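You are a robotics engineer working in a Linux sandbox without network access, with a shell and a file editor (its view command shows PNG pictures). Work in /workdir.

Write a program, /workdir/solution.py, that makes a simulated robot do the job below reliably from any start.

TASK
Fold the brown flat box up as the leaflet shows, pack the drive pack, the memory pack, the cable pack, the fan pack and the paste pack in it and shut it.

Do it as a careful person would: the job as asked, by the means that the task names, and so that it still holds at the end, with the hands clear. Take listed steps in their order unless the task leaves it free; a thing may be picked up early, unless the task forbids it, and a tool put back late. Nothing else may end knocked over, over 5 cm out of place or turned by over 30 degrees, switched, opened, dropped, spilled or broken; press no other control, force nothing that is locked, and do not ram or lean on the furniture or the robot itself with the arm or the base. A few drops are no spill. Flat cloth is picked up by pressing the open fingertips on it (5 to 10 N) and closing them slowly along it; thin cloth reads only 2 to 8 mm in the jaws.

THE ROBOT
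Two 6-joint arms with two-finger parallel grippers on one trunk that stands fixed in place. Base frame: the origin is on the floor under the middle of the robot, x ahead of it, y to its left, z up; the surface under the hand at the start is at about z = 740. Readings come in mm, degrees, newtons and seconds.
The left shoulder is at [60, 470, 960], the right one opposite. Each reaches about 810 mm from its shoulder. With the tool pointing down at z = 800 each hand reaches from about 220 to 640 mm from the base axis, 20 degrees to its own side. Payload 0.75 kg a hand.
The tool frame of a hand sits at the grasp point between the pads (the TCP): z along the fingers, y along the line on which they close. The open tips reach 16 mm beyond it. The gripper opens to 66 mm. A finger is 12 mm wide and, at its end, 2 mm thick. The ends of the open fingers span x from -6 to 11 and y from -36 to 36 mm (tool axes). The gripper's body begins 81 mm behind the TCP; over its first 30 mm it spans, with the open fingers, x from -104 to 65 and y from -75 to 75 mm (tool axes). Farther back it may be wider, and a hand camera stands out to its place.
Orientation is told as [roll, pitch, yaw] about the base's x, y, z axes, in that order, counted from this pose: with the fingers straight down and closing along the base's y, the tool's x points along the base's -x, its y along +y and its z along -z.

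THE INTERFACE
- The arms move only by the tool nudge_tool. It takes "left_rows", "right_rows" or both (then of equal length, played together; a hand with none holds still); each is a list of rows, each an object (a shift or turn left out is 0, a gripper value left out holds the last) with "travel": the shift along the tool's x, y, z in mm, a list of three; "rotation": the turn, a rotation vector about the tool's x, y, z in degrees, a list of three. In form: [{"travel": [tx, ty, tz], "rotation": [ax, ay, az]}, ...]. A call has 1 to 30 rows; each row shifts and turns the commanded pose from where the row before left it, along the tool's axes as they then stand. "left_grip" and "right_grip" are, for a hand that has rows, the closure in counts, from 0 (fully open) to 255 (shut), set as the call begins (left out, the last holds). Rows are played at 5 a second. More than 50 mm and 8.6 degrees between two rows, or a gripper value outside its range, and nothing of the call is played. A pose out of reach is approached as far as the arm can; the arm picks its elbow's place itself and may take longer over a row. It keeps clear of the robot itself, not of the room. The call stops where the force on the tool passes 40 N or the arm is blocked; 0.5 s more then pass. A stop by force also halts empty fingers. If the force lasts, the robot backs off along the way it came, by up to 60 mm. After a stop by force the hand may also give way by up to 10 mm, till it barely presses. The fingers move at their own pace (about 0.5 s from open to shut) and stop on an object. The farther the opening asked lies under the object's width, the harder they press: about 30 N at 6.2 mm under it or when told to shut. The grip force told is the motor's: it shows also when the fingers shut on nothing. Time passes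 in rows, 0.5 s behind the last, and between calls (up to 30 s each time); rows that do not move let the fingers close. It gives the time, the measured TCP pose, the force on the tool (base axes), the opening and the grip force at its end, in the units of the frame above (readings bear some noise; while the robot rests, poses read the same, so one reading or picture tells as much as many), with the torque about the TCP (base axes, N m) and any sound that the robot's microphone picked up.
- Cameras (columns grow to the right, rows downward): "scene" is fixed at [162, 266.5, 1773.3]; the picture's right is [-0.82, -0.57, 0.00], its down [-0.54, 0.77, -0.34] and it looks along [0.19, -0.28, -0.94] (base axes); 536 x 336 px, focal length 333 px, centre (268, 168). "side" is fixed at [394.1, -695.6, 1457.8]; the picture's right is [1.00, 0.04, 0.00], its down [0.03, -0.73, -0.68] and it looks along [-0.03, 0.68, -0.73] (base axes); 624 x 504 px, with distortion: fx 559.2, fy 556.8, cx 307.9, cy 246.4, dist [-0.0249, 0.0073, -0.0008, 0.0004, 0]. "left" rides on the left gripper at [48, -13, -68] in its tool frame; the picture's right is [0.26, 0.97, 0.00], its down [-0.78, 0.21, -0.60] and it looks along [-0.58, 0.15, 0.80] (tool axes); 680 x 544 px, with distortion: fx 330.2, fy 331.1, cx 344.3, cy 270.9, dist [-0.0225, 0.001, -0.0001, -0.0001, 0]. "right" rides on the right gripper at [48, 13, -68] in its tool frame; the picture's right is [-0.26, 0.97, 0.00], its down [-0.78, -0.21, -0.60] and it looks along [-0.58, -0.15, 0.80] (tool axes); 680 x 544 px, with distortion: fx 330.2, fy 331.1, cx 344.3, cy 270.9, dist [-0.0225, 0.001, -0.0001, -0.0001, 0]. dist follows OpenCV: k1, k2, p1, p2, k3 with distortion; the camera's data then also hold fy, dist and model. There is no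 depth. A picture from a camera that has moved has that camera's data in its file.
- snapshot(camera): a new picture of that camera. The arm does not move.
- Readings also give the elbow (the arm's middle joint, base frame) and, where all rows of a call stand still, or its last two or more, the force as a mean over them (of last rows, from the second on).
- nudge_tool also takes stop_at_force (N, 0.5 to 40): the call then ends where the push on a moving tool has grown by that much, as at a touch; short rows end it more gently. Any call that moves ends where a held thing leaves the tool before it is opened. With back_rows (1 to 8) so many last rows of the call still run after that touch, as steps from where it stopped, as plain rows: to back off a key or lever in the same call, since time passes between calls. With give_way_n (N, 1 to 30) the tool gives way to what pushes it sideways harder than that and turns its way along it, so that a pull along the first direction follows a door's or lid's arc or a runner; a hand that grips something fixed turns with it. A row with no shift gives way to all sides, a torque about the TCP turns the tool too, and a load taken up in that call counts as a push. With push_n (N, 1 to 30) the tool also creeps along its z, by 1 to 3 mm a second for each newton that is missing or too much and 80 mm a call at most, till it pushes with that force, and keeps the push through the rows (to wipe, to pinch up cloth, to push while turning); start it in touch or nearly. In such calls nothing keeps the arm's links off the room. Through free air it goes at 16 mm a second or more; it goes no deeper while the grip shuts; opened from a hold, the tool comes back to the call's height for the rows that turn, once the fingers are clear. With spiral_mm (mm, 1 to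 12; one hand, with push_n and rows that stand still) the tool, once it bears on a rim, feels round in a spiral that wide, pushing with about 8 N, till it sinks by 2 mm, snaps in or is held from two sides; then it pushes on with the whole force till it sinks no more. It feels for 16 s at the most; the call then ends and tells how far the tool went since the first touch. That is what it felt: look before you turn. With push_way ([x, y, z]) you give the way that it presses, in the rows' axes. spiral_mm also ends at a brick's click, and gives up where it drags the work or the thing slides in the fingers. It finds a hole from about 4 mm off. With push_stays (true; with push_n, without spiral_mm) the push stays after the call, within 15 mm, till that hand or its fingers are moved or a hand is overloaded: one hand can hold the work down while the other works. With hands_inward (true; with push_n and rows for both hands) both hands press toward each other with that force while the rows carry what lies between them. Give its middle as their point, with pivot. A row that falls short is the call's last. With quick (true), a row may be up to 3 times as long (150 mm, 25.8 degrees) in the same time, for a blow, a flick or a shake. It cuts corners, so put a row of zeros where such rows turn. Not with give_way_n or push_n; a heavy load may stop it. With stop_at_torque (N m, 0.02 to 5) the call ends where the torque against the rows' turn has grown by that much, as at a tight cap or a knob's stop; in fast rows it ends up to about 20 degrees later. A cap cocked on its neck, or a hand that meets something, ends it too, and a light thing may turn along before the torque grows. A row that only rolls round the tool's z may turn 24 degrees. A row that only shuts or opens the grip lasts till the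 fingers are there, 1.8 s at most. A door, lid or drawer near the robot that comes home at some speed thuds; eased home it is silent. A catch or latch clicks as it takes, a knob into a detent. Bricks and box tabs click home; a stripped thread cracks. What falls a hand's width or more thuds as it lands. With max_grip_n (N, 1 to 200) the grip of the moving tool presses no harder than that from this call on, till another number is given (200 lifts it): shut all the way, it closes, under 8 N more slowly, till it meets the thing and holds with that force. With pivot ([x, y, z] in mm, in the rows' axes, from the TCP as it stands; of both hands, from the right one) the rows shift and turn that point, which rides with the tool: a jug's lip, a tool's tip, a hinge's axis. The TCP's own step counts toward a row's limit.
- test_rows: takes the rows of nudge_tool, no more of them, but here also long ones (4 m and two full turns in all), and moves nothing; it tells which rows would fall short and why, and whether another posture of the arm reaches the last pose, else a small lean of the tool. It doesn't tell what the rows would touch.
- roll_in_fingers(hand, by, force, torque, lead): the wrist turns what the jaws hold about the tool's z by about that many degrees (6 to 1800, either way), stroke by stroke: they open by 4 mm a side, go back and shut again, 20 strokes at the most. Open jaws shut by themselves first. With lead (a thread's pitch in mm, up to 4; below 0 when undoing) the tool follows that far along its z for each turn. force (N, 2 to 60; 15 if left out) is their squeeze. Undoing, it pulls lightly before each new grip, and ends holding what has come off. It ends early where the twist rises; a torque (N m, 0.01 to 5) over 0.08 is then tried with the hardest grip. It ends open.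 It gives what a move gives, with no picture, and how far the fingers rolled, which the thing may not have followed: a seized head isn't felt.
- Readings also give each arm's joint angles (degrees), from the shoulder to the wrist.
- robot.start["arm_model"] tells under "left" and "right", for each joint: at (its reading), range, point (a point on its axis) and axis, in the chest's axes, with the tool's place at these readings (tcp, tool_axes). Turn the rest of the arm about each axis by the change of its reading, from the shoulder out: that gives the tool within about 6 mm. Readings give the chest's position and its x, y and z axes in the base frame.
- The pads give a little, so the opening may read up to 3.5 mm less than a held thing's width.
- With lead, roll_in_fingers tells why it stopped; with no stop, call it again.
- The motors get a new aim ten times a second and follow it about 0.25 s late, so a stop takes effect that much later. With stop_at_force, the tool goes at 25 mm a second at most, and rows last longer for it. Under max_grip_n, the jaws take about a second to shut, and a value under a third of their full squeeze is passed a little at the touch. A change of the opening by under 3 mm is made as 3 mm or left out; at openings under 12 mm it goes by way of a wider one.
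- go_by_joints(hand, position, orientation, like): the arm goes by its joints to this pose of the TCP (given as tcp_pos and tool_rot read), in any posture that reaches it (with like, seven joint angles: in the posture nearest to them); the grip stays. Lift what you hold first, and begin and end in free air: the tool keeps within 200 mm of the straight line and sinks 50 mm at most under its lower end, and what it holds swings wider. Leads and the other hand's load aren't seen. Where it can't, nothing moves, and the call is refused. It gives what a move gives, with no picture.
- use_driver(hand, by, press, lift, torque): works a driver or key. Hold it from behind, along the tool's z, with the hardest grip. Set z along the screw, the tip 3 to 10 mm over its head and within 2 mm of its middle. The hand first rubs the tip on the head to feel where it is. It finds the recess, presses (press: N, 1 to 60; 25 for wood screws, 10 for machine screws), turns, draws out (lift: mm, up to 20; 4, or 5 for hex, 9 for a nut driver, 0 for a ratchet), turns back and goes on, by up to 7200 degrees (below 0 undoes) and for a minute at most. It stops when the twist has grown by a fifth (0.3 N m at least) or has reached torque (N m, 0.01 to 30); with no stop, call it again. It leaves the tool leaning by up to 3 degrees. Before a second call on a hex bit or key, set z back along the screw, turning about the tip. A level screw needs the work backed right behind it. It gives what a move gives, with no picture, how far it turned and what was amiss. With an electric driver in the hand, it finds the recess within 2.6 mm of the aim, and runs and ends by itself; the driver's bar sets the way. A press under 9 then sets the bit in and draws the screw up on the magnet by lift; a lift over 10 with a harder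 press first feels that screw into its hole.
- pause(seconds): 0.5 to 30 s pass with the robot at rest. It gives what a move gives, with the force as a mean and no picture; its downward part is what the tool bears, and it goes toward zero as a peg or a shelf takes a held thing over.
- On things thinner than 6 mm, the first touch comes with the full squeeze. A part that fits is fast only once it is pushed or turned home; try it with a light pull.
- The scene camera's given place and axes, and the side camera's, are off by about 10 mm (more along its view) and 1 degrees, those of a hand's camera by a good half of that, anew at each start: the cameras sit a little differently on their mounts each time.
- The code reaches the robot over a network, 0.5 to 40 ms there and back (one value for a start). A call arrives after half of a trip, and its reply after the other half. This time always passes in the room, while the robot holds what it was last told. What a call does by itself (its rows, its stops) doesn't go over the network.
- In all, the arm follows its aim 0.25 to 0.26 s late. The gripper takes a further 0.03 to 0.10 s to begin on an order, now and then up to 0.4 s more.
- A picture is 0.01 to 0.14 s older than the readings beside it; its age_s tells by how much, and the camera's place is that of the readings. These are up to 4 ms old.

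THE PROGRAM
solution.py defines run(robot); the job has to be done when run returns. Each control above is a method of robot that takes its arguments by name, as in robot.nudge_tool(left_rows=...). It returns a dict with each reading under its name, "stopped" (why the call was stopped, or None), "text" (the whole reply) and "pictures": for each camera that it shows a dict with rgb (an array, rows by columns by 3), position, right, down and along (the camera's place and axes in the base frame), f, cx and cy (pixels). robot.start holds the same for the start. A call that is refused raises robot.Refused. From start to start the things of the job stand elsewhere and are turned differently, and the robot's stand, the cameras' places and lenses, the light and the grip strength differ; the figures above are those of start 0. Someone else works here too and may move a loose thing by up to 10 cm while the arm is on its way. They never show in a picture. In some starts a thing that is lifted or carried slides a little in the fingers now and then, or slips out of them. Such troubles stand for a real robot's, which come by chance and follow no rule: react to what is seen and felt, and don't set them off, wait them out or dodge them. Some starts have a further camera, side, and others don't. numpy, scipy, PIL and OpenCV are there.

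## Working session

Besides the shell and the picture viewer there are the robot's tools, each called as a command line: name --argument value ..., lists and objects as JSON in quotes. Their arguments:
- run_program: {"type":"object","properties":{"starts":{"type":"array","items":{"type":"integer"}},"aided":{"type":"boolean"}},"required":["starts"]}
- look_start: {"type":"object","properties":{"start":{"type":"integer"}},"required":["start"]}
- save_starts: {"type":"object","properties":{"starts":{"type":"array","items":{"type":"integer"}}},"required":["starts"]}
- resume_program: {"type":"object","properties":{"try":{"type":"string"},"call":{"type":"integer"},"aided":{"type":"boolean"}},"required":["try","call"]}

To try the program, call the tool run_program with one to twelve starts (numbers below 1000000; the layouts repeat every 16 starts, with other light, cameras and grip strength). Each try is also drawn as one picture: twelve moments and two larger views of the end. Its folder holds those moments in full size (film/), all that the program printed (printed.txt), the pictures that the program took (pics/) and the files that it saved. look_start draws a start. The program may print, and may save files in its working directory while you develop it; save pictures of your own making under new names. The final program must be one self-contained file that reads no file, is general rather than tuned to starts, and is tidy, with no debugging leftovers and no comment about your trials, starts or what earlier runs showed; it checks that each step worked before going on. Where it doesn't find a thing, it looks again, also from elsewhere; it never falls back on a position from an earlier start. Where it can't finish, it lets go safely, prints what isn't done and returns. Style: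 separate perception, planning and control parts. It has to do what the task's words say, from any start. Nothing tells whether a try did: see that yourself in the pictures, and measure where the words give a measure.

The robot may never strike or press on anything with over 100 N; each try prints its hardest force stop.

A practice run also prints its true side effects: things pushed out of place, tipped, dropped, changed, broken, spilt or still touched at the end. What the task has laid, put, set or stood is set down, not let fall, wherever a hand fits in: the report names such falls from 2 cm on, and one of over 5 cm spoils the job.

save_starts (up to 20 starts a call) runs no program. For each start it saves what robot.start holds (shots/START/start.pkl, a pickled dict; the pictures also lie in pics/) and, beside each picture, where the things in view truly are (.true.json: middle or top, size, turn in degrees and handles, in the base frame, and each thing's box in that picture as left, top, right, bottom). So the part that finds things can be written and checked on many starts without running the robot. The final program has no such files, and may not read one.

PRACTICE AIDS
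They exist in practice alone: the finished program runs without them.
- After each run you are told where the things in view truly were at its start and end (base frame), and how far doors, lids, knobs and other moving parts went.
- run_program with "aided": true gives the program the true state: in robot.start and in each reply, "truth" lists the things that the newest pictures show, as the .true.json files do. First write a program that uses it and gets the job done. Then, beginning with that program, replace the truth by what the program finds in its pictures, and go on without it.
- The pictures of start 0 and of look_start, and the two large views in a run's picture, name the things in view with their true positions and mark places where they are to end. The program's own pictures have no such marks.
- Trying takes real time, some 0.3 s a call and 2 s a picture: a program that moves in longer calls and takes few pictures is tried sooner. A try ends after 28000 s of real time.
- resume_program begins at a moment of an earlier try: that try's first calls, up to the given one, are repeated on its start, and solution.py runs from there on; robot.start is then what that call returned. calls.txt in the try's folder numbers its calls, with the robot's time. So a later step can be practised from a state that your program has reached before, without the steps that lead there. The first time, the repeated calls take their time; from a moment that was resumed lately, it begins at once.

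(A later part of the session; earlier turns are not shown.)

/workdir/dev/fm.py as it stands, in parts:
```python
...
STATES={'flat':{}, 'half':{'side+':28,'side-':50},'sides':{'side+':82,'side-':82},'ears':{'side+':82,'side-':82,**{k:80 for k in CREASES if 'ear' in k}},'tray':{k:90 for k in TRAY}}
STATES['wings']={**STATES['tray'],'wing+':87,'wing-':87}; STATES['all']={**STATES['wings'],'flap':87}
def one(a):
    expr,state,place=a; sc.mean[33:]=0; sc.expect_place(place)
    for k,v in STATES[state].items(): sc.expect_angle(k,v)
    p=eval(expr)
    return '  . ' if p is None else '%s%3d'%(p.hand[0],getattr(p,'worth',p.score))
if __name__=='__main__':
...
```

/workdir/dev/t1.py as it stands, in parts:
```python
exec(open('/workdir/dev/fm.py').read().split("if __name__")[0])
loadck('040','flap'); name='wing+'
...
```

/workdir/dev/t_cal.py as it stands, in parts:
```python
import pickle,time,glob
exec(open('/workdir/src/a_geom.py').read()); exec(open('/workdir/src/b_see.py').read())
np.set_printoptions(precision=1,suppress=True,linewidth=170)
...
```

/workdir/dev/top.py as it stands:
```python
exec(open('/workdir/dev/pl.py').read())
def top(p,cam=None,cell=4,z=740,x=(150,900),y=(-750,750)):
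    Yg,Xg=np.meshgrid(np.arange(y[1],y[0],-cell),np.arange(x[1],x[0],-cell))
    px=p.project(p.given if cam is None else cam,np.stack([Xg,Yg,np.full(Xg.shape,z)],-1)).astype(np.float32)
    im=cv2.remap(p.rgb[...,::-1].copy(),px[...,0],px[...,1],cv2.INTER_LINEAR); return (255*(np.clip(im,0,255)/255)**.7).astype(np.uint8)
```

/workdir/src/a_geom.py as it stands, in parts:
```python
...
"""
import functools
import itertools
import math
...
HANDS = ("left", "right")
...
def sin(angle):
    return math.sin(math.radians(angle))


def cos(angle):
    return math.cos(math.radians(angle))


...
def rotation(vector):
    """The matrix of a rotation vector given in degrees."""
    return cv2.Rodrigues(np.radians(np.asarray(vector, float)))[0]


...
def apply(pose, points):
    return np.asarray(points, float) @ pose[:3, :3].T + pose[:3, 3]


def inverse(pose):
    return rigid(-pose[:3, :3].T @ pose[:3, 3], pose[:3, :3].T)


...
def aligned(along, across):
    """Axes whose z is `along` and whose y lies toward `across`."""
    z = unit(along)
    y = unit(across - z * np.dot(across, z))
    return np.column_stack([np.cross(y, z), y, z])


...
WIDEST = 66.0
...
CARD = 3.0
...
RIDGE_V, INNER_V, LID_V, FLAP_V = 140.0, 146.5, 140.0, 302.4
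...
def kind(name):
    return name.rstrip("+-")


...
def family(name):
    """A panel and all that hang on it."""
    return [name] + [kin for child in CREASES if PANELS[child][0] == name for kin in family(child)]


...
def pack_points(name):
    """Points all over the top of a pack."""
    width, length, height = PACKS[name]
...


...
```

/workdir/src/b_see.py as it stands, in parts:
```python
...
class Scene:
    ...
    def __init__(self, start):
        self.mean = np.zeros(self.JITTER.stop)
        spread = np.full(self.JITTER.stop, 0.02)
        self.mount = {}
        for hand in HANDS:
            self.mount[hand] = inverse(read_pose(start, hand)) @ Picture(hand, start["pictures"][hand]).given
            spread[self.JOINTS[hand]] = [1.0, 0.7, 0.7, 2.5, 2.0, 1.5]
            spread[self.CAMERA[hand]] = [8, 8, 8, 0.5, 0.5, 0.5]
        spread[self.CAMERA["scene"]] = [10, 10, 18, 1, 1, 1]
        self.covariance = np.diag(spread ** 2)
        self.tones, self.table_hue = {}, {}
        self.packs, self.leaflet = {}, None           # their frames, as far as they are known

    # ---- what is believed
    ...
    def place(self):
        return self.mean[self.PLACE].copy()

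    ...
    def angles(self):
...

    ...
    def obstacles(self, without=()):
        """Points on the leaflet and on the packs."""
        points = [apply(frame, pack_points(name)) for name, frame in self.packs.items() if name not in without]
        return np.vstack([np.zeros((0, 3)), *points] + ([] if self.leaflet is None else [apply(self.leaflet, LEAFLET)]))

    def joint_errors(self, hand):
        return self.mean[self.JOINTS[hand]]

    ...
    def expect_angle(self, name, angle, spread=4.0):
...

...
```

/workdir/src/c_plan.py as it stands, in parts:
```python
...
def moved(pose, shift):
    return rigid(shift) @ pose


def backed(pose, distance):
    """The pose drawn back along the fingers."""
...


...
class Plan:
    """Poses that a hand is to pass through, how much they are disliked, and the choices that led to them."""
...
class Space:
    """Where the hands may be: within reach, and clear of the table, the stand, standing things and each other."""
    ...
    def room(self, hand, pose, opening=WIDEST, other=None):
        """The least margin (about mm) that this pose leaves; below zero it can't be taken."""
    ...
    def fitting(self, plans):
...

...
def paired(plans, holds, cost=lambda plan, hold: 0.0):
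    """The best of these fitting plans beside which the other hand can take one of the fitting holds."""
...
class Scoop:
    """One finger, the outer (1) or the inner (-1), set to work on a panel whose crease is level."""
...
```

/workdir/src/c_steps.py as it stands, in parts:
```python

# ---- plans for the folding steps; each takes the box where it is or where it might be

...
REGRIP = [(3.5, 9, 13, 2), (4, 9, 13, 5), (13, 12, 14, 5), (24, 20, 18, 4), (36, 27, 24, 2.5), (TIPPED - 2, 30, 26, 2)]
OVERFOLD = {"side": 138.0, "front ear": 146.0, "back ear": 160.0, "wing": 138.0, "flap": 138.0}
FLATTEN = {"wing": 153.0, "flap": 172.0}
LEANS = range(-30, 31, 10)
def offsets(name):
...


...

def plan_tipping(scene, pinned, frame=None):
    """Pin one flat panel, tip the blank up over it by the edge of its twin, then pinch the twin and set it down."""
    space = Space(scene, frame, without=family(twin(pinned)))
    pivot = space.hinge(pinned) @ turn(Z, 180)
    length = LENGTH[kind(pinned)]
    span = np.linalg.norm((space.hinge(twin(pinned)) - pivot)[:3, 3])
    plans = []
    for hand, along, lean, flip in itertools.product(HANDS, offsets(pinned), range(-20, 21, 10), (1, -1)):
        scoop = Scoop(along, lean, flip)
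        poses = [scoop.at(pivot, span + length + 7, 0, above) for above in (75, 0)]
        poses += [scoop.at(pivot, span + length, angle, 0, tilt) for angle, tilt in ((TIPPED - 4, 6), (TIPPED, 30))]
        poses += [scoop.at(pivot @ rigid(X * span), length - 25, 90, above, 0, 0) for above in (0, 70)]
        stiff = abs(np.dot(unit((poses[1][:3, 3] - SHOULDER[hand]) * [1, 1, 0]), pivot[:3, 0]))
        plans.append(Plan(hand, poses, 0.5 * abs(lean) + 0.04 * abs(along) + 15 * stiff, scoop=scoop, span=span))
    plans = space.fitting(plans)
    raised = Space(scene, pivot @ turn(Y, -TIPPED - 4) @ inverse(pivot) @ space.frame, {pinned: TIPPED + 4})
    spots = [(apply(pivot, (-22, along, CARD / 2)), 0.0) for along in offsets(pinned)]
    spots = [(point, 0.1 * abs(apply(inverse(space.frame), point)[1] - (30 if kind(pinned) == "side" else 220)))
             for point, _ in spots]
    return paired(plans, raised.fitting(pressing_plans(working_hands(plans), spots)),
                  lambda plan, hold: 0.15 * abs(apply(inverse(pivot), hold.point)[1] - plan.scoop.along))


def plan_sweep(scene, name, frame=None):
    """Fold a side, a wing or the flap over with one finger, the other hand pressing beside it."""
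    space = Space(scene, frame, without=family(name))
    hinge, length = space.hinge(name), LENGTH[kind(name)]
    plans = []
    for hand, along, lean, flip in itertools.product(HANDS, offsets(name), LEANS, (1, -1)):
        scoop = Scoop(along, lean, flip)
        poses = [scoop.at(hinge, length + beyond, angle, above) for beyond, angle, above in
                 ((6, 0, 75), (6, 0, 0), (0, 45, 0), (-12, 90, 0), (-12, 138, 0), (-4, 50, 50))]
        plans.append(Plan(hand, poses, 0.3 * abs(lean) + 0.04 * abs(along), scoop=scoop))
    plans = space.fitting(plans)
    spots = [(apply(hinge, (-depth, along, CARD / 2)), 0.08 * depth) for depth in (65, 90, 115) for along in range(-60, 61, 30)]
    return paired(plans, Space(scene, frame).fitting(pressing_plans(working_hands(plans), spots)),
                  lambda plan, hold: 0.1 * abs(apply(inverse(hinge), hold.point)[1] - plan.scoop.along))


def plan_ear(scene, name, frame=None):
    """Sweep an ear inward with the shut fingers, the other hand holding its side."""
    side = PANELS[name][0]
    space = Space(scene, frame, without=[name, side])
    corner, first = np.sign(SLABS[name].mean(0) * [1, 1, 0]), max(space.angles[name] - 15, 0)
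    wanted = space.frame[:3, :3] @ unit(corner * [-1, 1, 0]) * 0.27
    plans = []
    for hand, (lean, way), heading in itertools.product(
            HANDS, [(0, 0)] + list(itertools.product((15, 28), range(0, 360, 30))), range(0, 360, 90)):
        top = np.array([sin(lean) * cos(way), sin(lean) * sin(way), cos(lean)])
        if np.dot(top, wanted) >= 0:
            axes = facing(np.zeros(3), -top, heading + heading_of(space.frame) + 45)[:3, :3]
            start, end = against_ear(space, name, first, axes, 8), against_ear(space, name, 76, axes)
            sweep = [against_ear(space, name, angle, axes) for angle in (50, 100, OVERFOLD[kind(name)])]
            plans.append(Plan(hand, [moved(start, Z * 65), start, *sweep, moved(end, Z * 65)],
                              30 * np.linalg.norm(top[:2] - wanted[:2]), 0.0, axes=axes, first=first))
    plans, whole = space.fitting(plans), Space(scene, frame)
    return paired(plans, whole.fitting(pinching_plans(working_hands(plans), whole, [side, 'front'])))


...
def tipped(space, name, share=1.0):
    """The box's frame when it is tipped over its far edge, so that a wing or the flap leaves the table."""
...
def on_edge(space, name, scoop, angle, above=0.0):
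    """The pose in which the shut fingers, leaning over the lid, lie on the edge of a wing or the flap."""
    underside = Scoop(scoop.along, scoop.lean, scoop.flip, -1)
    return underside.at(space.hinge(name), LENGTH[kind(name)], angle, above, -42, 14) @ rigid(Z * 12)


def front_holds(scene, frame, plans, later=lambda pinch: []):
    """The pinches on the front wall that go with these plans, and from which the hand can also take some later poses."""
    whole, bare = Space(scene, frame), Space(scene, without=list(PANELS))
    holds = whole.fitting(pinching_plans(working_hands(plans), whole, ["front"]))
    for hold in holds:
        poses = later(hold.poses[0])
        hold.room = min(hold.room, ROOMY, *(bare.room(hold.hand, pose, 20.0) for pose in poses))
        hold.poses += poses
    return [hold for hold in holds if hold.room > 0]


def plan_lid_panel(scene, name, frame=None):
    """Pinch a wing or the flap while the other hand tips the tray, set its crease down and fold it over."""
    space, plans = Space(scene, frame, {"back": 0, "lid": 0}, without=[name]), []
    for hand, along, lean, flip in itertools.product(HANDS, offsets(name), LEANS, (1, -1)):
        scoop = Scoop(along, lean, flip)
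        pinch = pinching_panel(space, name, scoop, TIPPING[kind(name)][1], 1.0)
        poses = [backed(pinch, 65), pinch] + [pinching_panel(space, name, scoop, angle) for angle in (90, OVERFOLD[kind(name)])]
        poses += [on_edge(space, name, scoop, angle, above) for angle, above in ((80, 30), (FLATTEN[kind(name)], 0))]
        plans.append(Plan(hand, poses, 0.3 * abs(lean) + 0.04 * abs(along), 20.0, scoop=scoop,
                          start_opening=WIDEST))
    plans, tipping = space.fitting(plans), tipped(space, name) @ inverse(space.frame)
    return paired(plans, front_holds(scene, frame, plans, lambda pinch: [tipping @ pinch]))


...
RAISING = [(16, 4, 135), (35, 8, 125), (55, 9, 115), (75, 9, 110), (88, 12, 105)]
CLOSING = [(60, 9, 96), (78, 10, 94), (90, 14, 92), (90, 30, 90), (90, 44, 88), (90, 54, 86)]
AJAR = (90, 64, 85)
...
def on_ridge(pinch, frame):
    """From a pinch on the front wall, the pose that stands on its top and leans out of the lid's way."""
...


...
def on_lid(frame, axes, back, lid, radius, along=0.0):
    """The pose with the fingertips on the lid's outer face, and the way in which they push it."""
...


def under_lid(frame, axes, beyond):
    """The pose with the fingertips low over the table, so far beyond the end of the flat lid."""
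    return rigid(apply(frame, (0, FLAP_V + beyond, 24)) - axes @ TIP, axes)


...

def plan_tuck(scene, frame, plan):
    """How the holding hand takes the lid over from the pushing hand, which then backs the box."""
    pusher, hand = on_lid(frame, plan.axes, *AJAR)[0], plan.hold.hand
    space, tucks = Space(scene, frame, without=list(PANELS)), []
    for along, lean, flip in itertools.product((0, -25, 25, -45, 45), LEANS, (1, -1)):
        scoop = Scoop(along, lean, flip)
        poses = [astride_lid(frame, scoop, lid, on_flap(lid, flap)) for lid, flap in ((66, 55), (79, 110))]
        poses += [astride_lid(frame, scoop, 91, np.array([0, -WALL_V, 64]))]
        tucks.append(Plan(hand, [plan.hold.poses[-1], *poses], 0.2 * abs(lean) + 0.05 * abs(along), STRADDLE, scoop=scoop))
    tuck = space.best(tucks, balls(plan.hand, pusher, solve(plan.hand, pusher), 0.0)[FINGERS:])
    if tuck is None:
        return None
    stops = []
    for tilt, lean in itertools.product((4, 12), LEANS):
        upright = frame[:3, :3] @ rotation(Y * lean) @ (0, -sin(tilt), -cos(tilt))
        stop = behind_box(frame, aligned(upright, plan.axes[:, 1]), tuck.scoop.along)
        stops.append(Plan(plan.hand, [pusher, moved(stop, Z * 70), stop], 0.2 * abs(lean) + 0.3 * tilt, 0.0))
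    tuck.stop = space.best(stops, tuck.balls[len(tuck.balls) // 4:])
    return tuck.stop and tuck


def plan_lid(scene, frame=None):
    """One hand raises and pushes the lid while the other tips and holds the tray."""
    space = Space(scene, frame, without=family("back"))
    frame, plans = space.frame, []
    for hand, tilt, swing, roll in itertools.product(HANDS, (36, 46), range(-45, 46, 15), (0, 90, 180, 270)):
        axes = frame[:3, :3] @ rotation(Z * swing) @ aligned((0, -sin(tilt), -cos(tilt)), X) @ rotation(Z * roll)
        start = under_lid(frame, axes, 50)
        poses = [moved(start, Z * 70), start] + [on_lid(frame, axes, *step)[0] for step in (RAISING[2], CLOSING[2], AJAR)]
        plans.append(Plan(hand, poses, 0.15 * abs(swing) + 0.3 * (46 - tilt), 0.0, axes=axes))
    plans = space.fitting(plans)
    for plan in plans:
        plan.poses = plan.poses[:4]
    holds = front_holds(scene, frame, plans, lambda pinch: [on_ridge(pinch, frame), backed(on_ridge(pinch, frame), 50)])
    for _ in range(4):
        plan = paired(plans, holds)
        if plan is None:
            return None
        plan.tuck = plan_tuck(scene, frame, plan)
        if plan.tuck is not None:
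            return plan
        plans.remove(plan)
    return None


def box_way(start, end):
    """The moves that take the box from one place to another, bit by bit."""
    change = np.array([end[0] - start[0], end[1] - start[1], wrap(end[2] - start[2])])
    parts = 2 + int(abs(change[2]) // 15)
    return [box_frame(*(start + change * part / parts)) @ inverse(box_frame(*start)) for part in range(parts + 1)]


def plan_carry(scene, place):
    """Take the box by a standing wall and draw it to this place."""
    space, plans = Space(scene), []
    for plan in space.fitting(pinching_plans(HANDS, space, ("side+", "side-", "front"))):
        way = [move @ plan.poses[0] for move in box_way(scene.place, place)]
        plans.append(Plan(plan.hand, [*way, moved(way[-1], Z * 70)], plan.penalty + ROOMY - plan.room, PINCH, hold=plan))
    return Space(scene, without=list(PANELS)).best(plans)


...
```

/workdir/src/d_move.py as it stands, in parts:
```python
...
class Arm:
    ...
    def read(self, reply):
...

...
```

```bash
cd /workdir && python3 - <<'E'
import re
p='/workdir/src/c_steps.py'; s=open(p).read()
s=s.replace(', frame=None):','):').replace('Space(scene, frame, without','Space(scene, without').replace('Space(scene, frame)','Space(scene)')
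s=s.replace('Space(scene, frame, {"back": 0, "lid": 0}','Space(scene, None, {"back": 0, "lid": 0}').replace('front_holds(scene, frame, plans','front_holds(scene, plans')
s=s.replace('# ---- plans for the folding steps; each takes the box where it is or where it might be','# ---- plans for the folding steps')
s=s.replace('''OVERFOLD = {"side": 138.0, "front ear": 146.0, "back ear": 160.0, "wing": 138.0, "flap": 138.0}
FLATTEN = {"wing": 153.0, "flap": 172.0}''','''# A crease springs back to about two thirds of these angles. The flap is left short, so that it grips the front wall.
OVERFOLD = {"side": 138.0, "front ear": 146.0, "back ear": 160.0, "wing": 138.0, "flap": 108.0}
FLATTEN = 143.0''')
s=s.replace('''def plan_tipping(scene, pinned):
    """Pin one flat panel, tip the blank up over it by the edge of its twin, then pinch the twin and set it down."""
''','''def far_side(scene):
    return "side+" if cos(scene.place[2]) > 0 else "side-"


def plan_tipping(scene, pinned):
    """Pin one flat side, tip the blank up over it by the edge of its twin, then pinch the twin and set it down."""
''')
s=s.replace('''    spots = [(apply(pivot, (-22, along, CARD / 2)), 0.0) for along in offsets(pinned)]
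    spots = [(point, 0.1 * abs(apply(inverse(space.frame), point)[1] - (30 if kind(pinned) == "side" else 220)))
             for point, _ in spots]
''','''    points = [apply(pivot, (-22, along, CARD / 2)) for along in offsets(pinned)]
    spots = [(point, 0.1 * abs(apply(inverse(space.frame), point)[1] - 30)) for point in points]
''')
s=s.replace('"""Fold a side, a wing or the flap over with one finger, the other hand pressing beside it."""','"""Fold a side over with one finger, the other hand pressing beside it."""')
s=s.replace("[side, 'front']",'[side, "front"]')
s=s.replace('''        poses += [on_edge(space, name, scoop, angle, above) for angle, above in ((80, 30), (FLATTEN[kind(name)], 0))]
        plans.append(Plan(hand, poses, 0.3 * abs(lean) + 0.04 * abs(along), 20.0, scoop=scoop,
                          start_opening=WIDEST))
    plans, tipping = space.fitting(plans), tipped(space, name) @ inverse(space.frame)
    return paired(plans, front_holds(scene, plans, lambda pinch: [tipping @ pinch]))
''','''        if name != "flap":
            poses += [on_edge(space, name, scoop, angle, above) for angle, above in ((80, 30), (FLATTEN, 0))]
        plans.append(Plan(hand, poses, 0.3 * abs(lean) + 0.04 * abs(along), 20.0, scoop=scoop, start_opening=WIDEST))
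    plans, tipping = space.fitting(plans), tipped(space, name) @ inverse(space.frame)
    return paired(plans, front_holds(scene, plans, lambda pinch: [tipping @ pinch]))


def plan_flattening(scene, name):
    """Press a standing wing over by its edge, the other hand holding the front wall."""
    space, plans = Space(scene, without=[name]), []
    for hand, along, lean, flip in itertools.product(HANDS, offsets(name), LEANS, (1, -1)):
        scoop = Scoop(along, lean, flip)
        poses = [on_edge(space, name, scoop, angle, above) for angle, above in ((80, 45), (80, 0), (FLATTEN, 0))]
        plans.append(Plan(hand, poses, 0.3 * abs(lean) + 0.04 * abs(along), 0.0, scoop=scoop))
    plans = space.fitting(plans)
    return paired(plans, front_holds(scene, plans))
''')
s=s.replace('"""The pose in which the shut fingers, leaning over the lid, lie on the edge of a wing or the flap."""','"""The pose in which the shut fingers, leaning over the lid, lie on the edge of a wing."""')
s=s.replace('(0, FLAP_V + beyond, 24)','(0, FLAP_V + beyond, 15)')
a=s.index('def plan_lid(scene'); b=s.index('def box_way')
s=s[:a]+'''def behind_lid(frame, axes):
    """Two poses by which the shut fingers come in behind the half-raised lid."""
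    near = on_lid(frame, axes, 34, 4, 100)[0]
    return [moved(near, frame[:3, 1] * 55 + Z * 25), near]


def pushing_plans(space, way):
    """The fitting plans for shut fingers that lean toward the tray and follow way(axes)."""
    plans = []
    for hand, tilt, swing, roll in itertools.product(HANDS, (36, 46), range(-45, 46, 15), (0, 90, 180, 270)):
        axes = space.frame[:3, :3] @ rotation(Z * swing) @ aligned((0, -sin(tilt), -cos(tilt)), X) @ rotation(Z * roll)
        plans.append(Plan(hand, way(axes), 0.15 * abs(swing) + 0.3 * (46 - tilt), 0.0, axes=axes))
    return space.fitting(plans)


def plan_raising(scene):
    """One hand gets under the lid while the other tips the tray, and raises it with the back wall."""
    space = Space(scene, without=family("back"))
    frame, tipping = space.frame, tipped(space, "flap") @ inverse(space.frame)

    def way(axes):
        start = under_lid(frame, axes, 50)
        return [moved(start, Z * 70), start, *(on_lid(frame, axes, *step)[0] for step in RAISING[2::2]), behind_lid(frame, axes)[0]]

    plans = pushing_plans(space, way)
    return paired(plans, front_holds(scene, plans, lambda pinch: [tipping @ pinch]))


def plan_shutting(scene):
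    """One hand pushes the lid over while the other holds the tray, and then tucks the flap in."""
    space = Space(scene, without=family("back"))
    frame = space.frame
    plans = pushing_plans(space, lambda axes: behind_lid(frame, axes) + [on_lid(frame, axes, *CLOSING[2])[0]])
    plans = [plan for plan in plans if space.room(plan.hand, on_lid(frame, plan.axes, *AJAR)[0], 0.0) > 0]
    holds = front_holds(scene, plans, lambda pinch: [on_ridge(pinch, frame), backed(on_ridge(pinch, frame), 50)])
    for _ in range(4):
        plan = paired(plans, holds)
        if plan is None:
            return None
        plan.tuck = plan_tuck(scene, plan)
        if plan.tuck is not None:
            return plan
        plans.remove(plan)
    return None


'''+s[b:]
s=s.replace('''def plan_tuck(scene, frame, plan):
    """How the holding hand takes the lid over from the pushing hand, which then backs the box."""
    pusher, hand = on_lid(frame, plan.axes, *AJAR)[0], plan.hold.hand
''','''def plan_tuck(scene, plan):
    """How the holding hand takes the lid over from the pushing hand, which then backs the box."""
    frame = scene.frame
    pusher, hand = on_lid(frame, plan.axes, *AJAR)[0], plan.hold.hand
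''')
open(p,'w').write(s)
p='/workdir/src/b_see.py'; s=open(p).read()
s=s.replace('''    def joint_errors(self, hand):''','''    def supposing(self, place=None, angles=None):
        """A copy with the box elsewhere or folded otherwise; the packs that lie in it go along."""
        scene = copy.copy(self)
        scene.mean, scene.covariance = self.mean.copy(), self.covariance.copy()
        scene.mean[self.PLACE] = self.place if place is None else place
        for name, angle in (angles or {}).items():
            scene.mean[self.ANGLE[name]] = angle
        return scene

    def joint_errors(self, hand):''')
s=s.replace('''        self.packs, self.leaflet = {}, None           # their frames, as far as they are known
''','''        self.leaflet = None
        self.loose, self.packed = {}, {}              # the packs' frames: in the base frame, and in the box's
''')
s=s.replace('''        points = [apply(frame, pack_points(name)) for name, frame in self.packs.items() if name not in without]
''','''        points = [apply(frame, pack_points(name)) for name, frame in self.loose.items() if name not in without]
''').replace('"""Points on the leaflet and on the packs."""','"""Points on the leaflet and on the loose packs."""').replace('"""A copy with the box elsewhere or folded otherwise; the packs that lie in it go along."""','"""A copy with the box elsewhere or folded otherwise."""')
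open(p,'w').write(s)
p='/workdir/src/a_geom.py'; s=open(p).read()
s=s.replace('import functools\n','import collections\nimport copy\nimport functools\n'); open(p,'w').write(s)
p='/workdir/dev/fm.py'; s=open(p).read()
s=s.replace("STATES['wings']={**STATES['tray'],'wing+':87,'wing-':87}; STATES['all']={**STATES['wings'],'flap':87}","STATES['flap']={**STATES['tray'],'flap':63}; STATES['all']={**STATES['flap'],'wing+':93,'wing-':93}; STATES['raised']={**STATES['all'],'back':51,'lid':5}")
s=s.replace("    p=eval(expr)\n","    if '@' in expr: state,expr=expr.split('@'); sc.mean[33:]=0; [sc.expect_angle(k,v) for k,v in STATES[state].items()]\n    p=eval(expr)\n")
open(p,'w').write(s)
E
time python3 dev/fm.py half '(400,420,440)' '(-70,-45,-20,5,30)' '(-12,-6,0,6,12)' 'plan_sweep(sc,"side+")' 'plan_sweep(sc,"side-")' 'sides@plan_ear(sc,"front ear+")' 'sides@plan_ear(sc,"front ear-")' 'sides@plan_ear(sc,"back ear+")' 'sides@plan_ear(sc,"back ear-")' 'ears@plan_front(sc)' | grep -v each
```

```text
plan_sweep(sc,"side+") y (-70, -45, -20, 5, 30) | yaw (-12, -6, 0, 6, 12)
400 r 16 r 15 r 15 r 14 r 12 | r 15 r 14 r 13 r 12 r  5 | r 14 r 11 r  7 l  3 l 10 | r  8 r  3 l  8 l 12 l 14 | l  5 l 12 l 12 l 14 l 15
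420 r 15 r 14 r 14 r 12 r  9 | r 13 r 12 r  9 r  3 r -4 | r 10 r  4 r -2 l -7 l  0 | r -1   .  l  0 l  6 l 11 | l -3 l  5 l 11 l 12 l 14
440 r 13 r 11 r 11 r  6 r  0 | r 10 r  7 r  0 r -7   .  | r -1 r -6   .    .    .  |   .    .    .  l -4 l  3 |   .  l -5 l  3 l  8 l 11
plan_sweep(sc,"side-") y (-70, -45, -20, 5, 30) | yaw (-12, -6, 0, 6, 12)
400 l  9 l  9 l  9 l  9 l  9 | l -4 l -4 l -4 l -4 l -4 |   .    .    .    .    .  | r -3 r -3 r -4 r -4 r -4 | r  8 r  8 r  9 r  9 r  9
420 l 16 l 16 l 16 l 16 l 16 | l 14 l 14 l 14 l 14 l 14 | l  6 l  6 l  6 l  6 l  6 | r 13 r 14 r 14 r 14 r 14 | r 16 r 16 r 16 r 16 r 16
440 l 16 l 16 l 16 l 16 l 16 | l 16 l 16 l 16 l 16 l 16 | l 16 l 16 l 16 l 16 l 16 | r 16 r 16 l 16 l 16 l 16 | r 16 r 16 r 16 r 16 r 16
sides@plan_ear(sc,"front ear+") y (-70, -45, -20, 5, 30) | yaw (-12, -6, 0, 6, 12)
400   .    .  r 15 r 23 r 30 |   .  r 21 r 28 r 31 r 31 | r 25 r 30 r 30 r 30 r 29 | r 31 r 31 r 31 r 28 r 28 | r 32 r 31 r 28 r 26 r 19
420   .    .    .    .  r 20 |   .    .  r 19 r 26 r 31 | r 16 r 24 r 30 r 29 r 27 | r 29 r 30 r 27 r 27 r 22 | r 28 r 27 r 25 r 18 r  8
440   .    .    .    .    .  |   .    .    .  r 16 r 18 |   .  r 14 r 19 r 23 r 25 | r 19 r 23 r 25 r 21 r 12 | r 24 r 23 r 16 r  7   . 
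sides@plan_ear(sc,"front ear-") y (-70, -45, -20, 5, 30) | yaw (-12, -6, 0, 6, 12)
400 r  9 r  9 r  9 r  9 r  9 | r 18 r 18 r 18 r 18 r 18 | r 23 r 23 r 23 r 23 r 23 | r 23 r 23 r 23 r 23 r 23 | r 17 r 17 r 17 r 17 r 17
420 r 21 r 21 r 21 r 21 r 21 | r 26 r 26 r 26 r 26 r 26 | r 31 r 31 r 31 r 31 r 31 | r 32 r 32 r 32 r 32 r 31 | r 32 r 32 r 30 r 28 r 30
440 r 27 r 27 r 27 r 27 r 27 | r 31 r 31 r 31 r 31 r 31 | r 31 r 31 r 31 r 31 r 31 | r 32 r 32 r 32 r 32 r 32 | r 32 r 32 r 32 r 31 r 31
sides@plan_ear(sc,"back ear+") y (-70, -45, -20, 5, 30) | yaw (-12, -6, 0, 6, 12)
400   .  l 13 l 22 l 28 l 28 | l 18 l 26 l 27 l 29 l 31 | l 27 l 27 l 30 l 30 l 30 | l 27 l 31 l 31 l 31 l 25 | l 28 l 32 l 27 l 20   . 
420   .    .  l 12 l 21 l 26 |   .  l 17 l 25 l 27 l 27 | l 22 l 27 l 27 l 30 l 28 | l 27 l 27 l 29 l 23 l 16 | l 26 l 23 l 17   .    . 
440   .    .    .  l 11 l 19 |   .    .  l 16 l 24 l 25 | l 11 l 20 l 25 l 21 l 18 | l 20 l 21 l 15   .    .  | l 14   .    .    .    . 
sides@plan_ear(sc,"back ear-") y (-70, -45, -20, 5, 30) | yaw (-12, -6, 0, 6, 12)
400 l 17 l 17 l 17 l 17 l 17 | l 23 l 23 l 23 l 23 l 23 | l 23 l 23 l 23 l 23 l 23 | l 18 l 18 l 18 l 18 l 18 | l 10 l  8 l  8 l  8 l  8
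420 l 30 l 30 l 29 l 28 l 31 | l 31 l 31 l 31 l 32 l 32 | l 30 l 31 l 31 l 31 l 31 | l 20 l 24 l 26 l 26 l 26 | l 19 l 20 l 20 l 20 l 20
440 l 28 l 31 l 31 l 31 l 32 | l 30 l 32 l 32 l 32 l 32 | l 31 l 31 l 31 l 31 l 31 | l 31 l 31 l 31 l 31 l 31 | l 26 l 26 l 26 l 26 l 26
ears@plan_front(sc) y (-70, -45, -20, 5, 30) | yaw (-12, -6, 0, 6, 12)
400 r 34 r 34 r 34 r 34 r 34 | r 34 r 34 r 34 r 34 r 34 | r 34 r 34 r 34 r 34 r 34 | r 32 r 33 r 33 r 33 r 33 | r 33 r 33 r 33 r 33 r 33
420 r 34 r 34 r 34 r 34 r 34 | r 34 r 34 r 34 r 34 r 34 | r 34 r 34 r 34 r 34 r 34 | r 34 r 34 r 34 r 34 r 34 | r 34 r 34 r 34 r 34 r 33
440 r 34 r 34 r 34 r 34 r 34 | r 34 r 34 r 34 r 34 r 34 | r 34 r 34 r 34 r 34 r 33 | r 34 r 34 r 34 r 34 r 32 | r 34 r 34 r 34 r 34 r 33
real	2m7.808s
user	4m6.485s
sys	0m0.215s
```

```bash
cd /workdir && time python3 dev/fm.py tray '(385,405,425,445)' '(-110,-85,-60,-35,-10)' '(-8,0,8,16,24)' 'plan_lid_panel(sc,"flap")' 'flap@plan_lid_panel(sc,"wing+")' 'flap@plan_lid_panel(sc,"wing-")' 'all@plan_raising(sc)' 'raised@plan_shutting(sc)' | grep -v each
```

```text
plan_lid_panel(sc,"flap") y (-110, -85, -60, -35, -10) | yaw (-8, 0, 8, 16, 24)
385 l 39 l 39 l 39 l 39 l 39 | l 39 l 39 l 39 l 39 l 39 | l 39 l 39 l 39 l 39 l 39 | l 39 l 39 l 39 l 39 l 39 | l 35 l 37 l 37 l 38 l 38
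405 l 39 l 39 l 39 l 39 l 39 | l 39 l 39 l 39 l 39 l 39 | l 39 l 39 l 39 l 39 l 39 | l 39 l 39 l 39 l 39 l 39 | l 37 l 37 l 38 l 38 l 39
425 l 39 l 39 l 39 l 39 l 39 | l 39 l 39 l 39 l 39 l 39 | l 39 l 39 l 39 l 39 l 39 | l 39 l 39 l 39 l 39 l 39 | l 38 l 38 l 38 l 39 l 39
445 l 39 l 39 l 39 l 39 l 39 | l 39 l 39 l 39 l 39 l 39 | l 39 l 39 l 39 l 39 l 39 | l 39 l 39 l 39 l 39 l 39 | l 38 l 39 l 39 l 39 l 38
flap@plan_lid_panel(sc,"wing+") y (-110, -85, -60, -35, -10) | yaw (-8, 0, 8, 16, 24)
385   .    .    .    .    .  | l 18 l 16 l 26 l 31 l 32 | l 36 l 38 l 39 l 39 l 39 | l 34 l 38 l 38 l 38 l 38 | l 26 l 32 l 32 l 32 l 32
405   .    .    .    .    .  |   .    .    .  l 21 l 21 | l 33 l 36 l 38 l 38 l 39 | l 38 l 39 l 39 l 39 l 39 | l 37 l 37 l 37 l 37 l 37
425   .    .    .    .    .  |   .    .    .    .    .  | l 28 l 31 l 32 l 36 l 38 | l 38 l 38 l 39 l 39 l 39 | l 38 l 38 l 39 l 39 l 39
445   .    .    .    .    .  |   .    .    .    .    .  | l 24 l 22 l 28 l 27 l 31 | l 36 l 36 l 38 l 39 l 39 | l 37 l 38 l 38 l 39 l 38
flap@plan_lid_panel(sc,"wing-") y (-110, -85, -60, -35, -10) | yaw (-8, 0, 8, 16, 24)
385 l 32 l 36 l 37 l 37 l 36 | l 35 l 35 l 35 l 34 l 30 | l 21 l 21 l 19 l 19 l 19 |   .    .    .    .    .  |   .    .    .    .    . 
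405 l 25 l 30 l 34 l 35 l 35 | l 36 l 37 l 35 l 35 l 35 | l 24 l 23 l 22 l 22 l 19 | l 16 l 16 l 16 l 15 l  8 |   .    .    .    .    . 
425 l 18 l 24 l 27 l 30 l 34 | l 33 l 35 l 35 l 35 l 31 | l 36 l 35 l 35 l 33 l 26 | l 21 l 21 l 20 l 13 l  9 | l 11 l 14 l 12 l  9   . 
445 l 12 l 14 l 19 l 23 l 23 | l 24 l 29 l 32 l 31 l 26 | l 34 l 35 l 33 l 26 l 20 | l 30 l 32 l 25 l 22   .  | l 12 l 13 l 11   .    . 
all@plan_raising(sc) y (-110, -85, -60, -35, -10) | yaw (-8, 0, 8, 16, 24)
385 l 39 l 39 l 39 l 39 l 39 | l 39 l 39 l 39 l 39 l 39 | l 39 l 39 l 39 l 39 l 39 | l 37 l 37 l 37 l 37 l 37 | l 21 l 21 l 21 l 21 l 21
405 l 39 l 39 l 39 l 39 l 39 | l 39 l 39 l 39 l 39 l 39 | l 39 l 39 l 39 l 39 l 39 | l 39 l 39 l 39 l 39 l 39 | l 32 l 32 l 32 l 32 l 32
425 l 39 l 39 l 39 l 39 l 39 | l 39 l 39 l 39 l 39 l 39 | l 39 l 39 l 39 l 39 l 39 | l 39 l 39 l 39 l 39 l 39 | l 35 l 35 l 35 l 35 l 35
445 l 39 l 39 l 39 l 39 l 39 | l 39 l 39 l 39 l 39 l 39 | l 39 l 39 l 39 l 39 l 39 | l 39 l 39 l 39 l 39 l 39 | l 37 l 37 l 37 l 37 l 36
raised@plan_shutting(sc) y (-110, -85, -60, -35, -10) | yaw (-8, 0, 8, 16, 24)
385 l 39 l 39 l 39 l 39 l 39 | l 39 l 39 l 39 l 39 l 39 | l 39 l 39 l 39 l 39 l 39 | l 39 l 39 l 39 l 39 l 39 | l 37 l 37 l 37 l 37 l 37
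405 l 39 l 39 l 39 l 39 l 39 | l 39 l 39 l 39 l 39 l 39 | l 39 l 39 l 39 l 39 l 39 | l 39 l 39 l 39 l 39 l 39 | l 37 l 37 l 37 l 37 l 37
425 l 39 l 39 l 39 l 39 l 39 | l 39 l 39 l 39 l 39 l 39 | l 39 l 39 l 39 l 39 l 39 |   .    .  l 39 l 39 l 39 | l 37 l 37 l 37 l 37 l 37
445 l 39 l 39 l 39 l 39 l 39 | l 39 l 39 l 39 l 39 l 39 | l 39 l 39 l 39 l 39 l 39 | l 39   .  l 39 l 39 l 39 | l 37 l 39 l 39 l 39 l 38
real	0m49.617s
user	1m35.136s
sys	0m0.156s
```

```bash
cd /workdir
grep -h '^pinch' runs/0[3-5]*/log.txt | sort | uniq -c | sort -k3 -n | head -30 | tr '\n' ';'; echo; grep -h -o 'pinched tip.*|' runs/0[3-5]*/log.txt | head -20; grep -h -E 'slide|felt|seen|slid' runs/0[3-5]*/log.txt | cut -c1-110 | head -24; grep -h -i click runs/0[3-5]*/log.txt | head -3 | cut -c1-200;  grep -h -i 'left the tool' runs/0[3-5]*/log.txt | head -1 | cut -c1-400
```

```text
      1 pinch 1.8 32.7;      1 pinch 1.8 32.9;      1 pinch 1.8 33.2;      2 pinch 1.8 32.8;      3 pinch 1.8 33.3;      1 pinch 1.9 32.9;      1 pinch 8.2 33.1;      3 pinch 8.2 33.0;      3 pinch 8.2 33.2;      4 pinch 8.2 32.8;     10 pinch 8.2 32.9;      1 pinch 8.4 33.7;
pinched tip(r229,45° y-60) F-8,-2 w0/23 |
pinched tip(r229,46° y-0) F-8,-1 w0/21 |
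pinched tip(r231,44° y-46) F-4,-2 w0/25 |
pinched tip(r231,46° y-59) F-9,-1 w0/24 |
pinched tip(r249,42° y-14) F-11,1 w2/33 |
pinched tip(r131,88° y-3) F2,2 w2/33 |
pinched tip(r201,95° y2) F12,0 w2/33 |
pinched tip(r175,92° y29) F1,2 w2/33 |
      est felt [414.2 -31.3  -0.3] back=1 side+=79 front ear+=-1 back ear+=-1 side-=80 back ear-=-1
      est seen [414.8 -30.1  -0.3] back=1 lid=-1 side+=80 wing+=-1 side-=79 wing-=1
      est felt [400.8 -50.1   7.7] front=87 ridge=93 inner=93 back=1 lid=-1 side+=91 front ear+=90 back ear+=6
      est seen [401.4 -54.7   7.6] front=88 ridge=93 inner=93 back=1 lid=-1 side+=91 front ear+=88 back ear+=6
  !! 203 ['heard: click, click']
  !! 183 ['stopped in row 3 (right hand): the held thing left the tool; the commanded pose is now the measured one']
```

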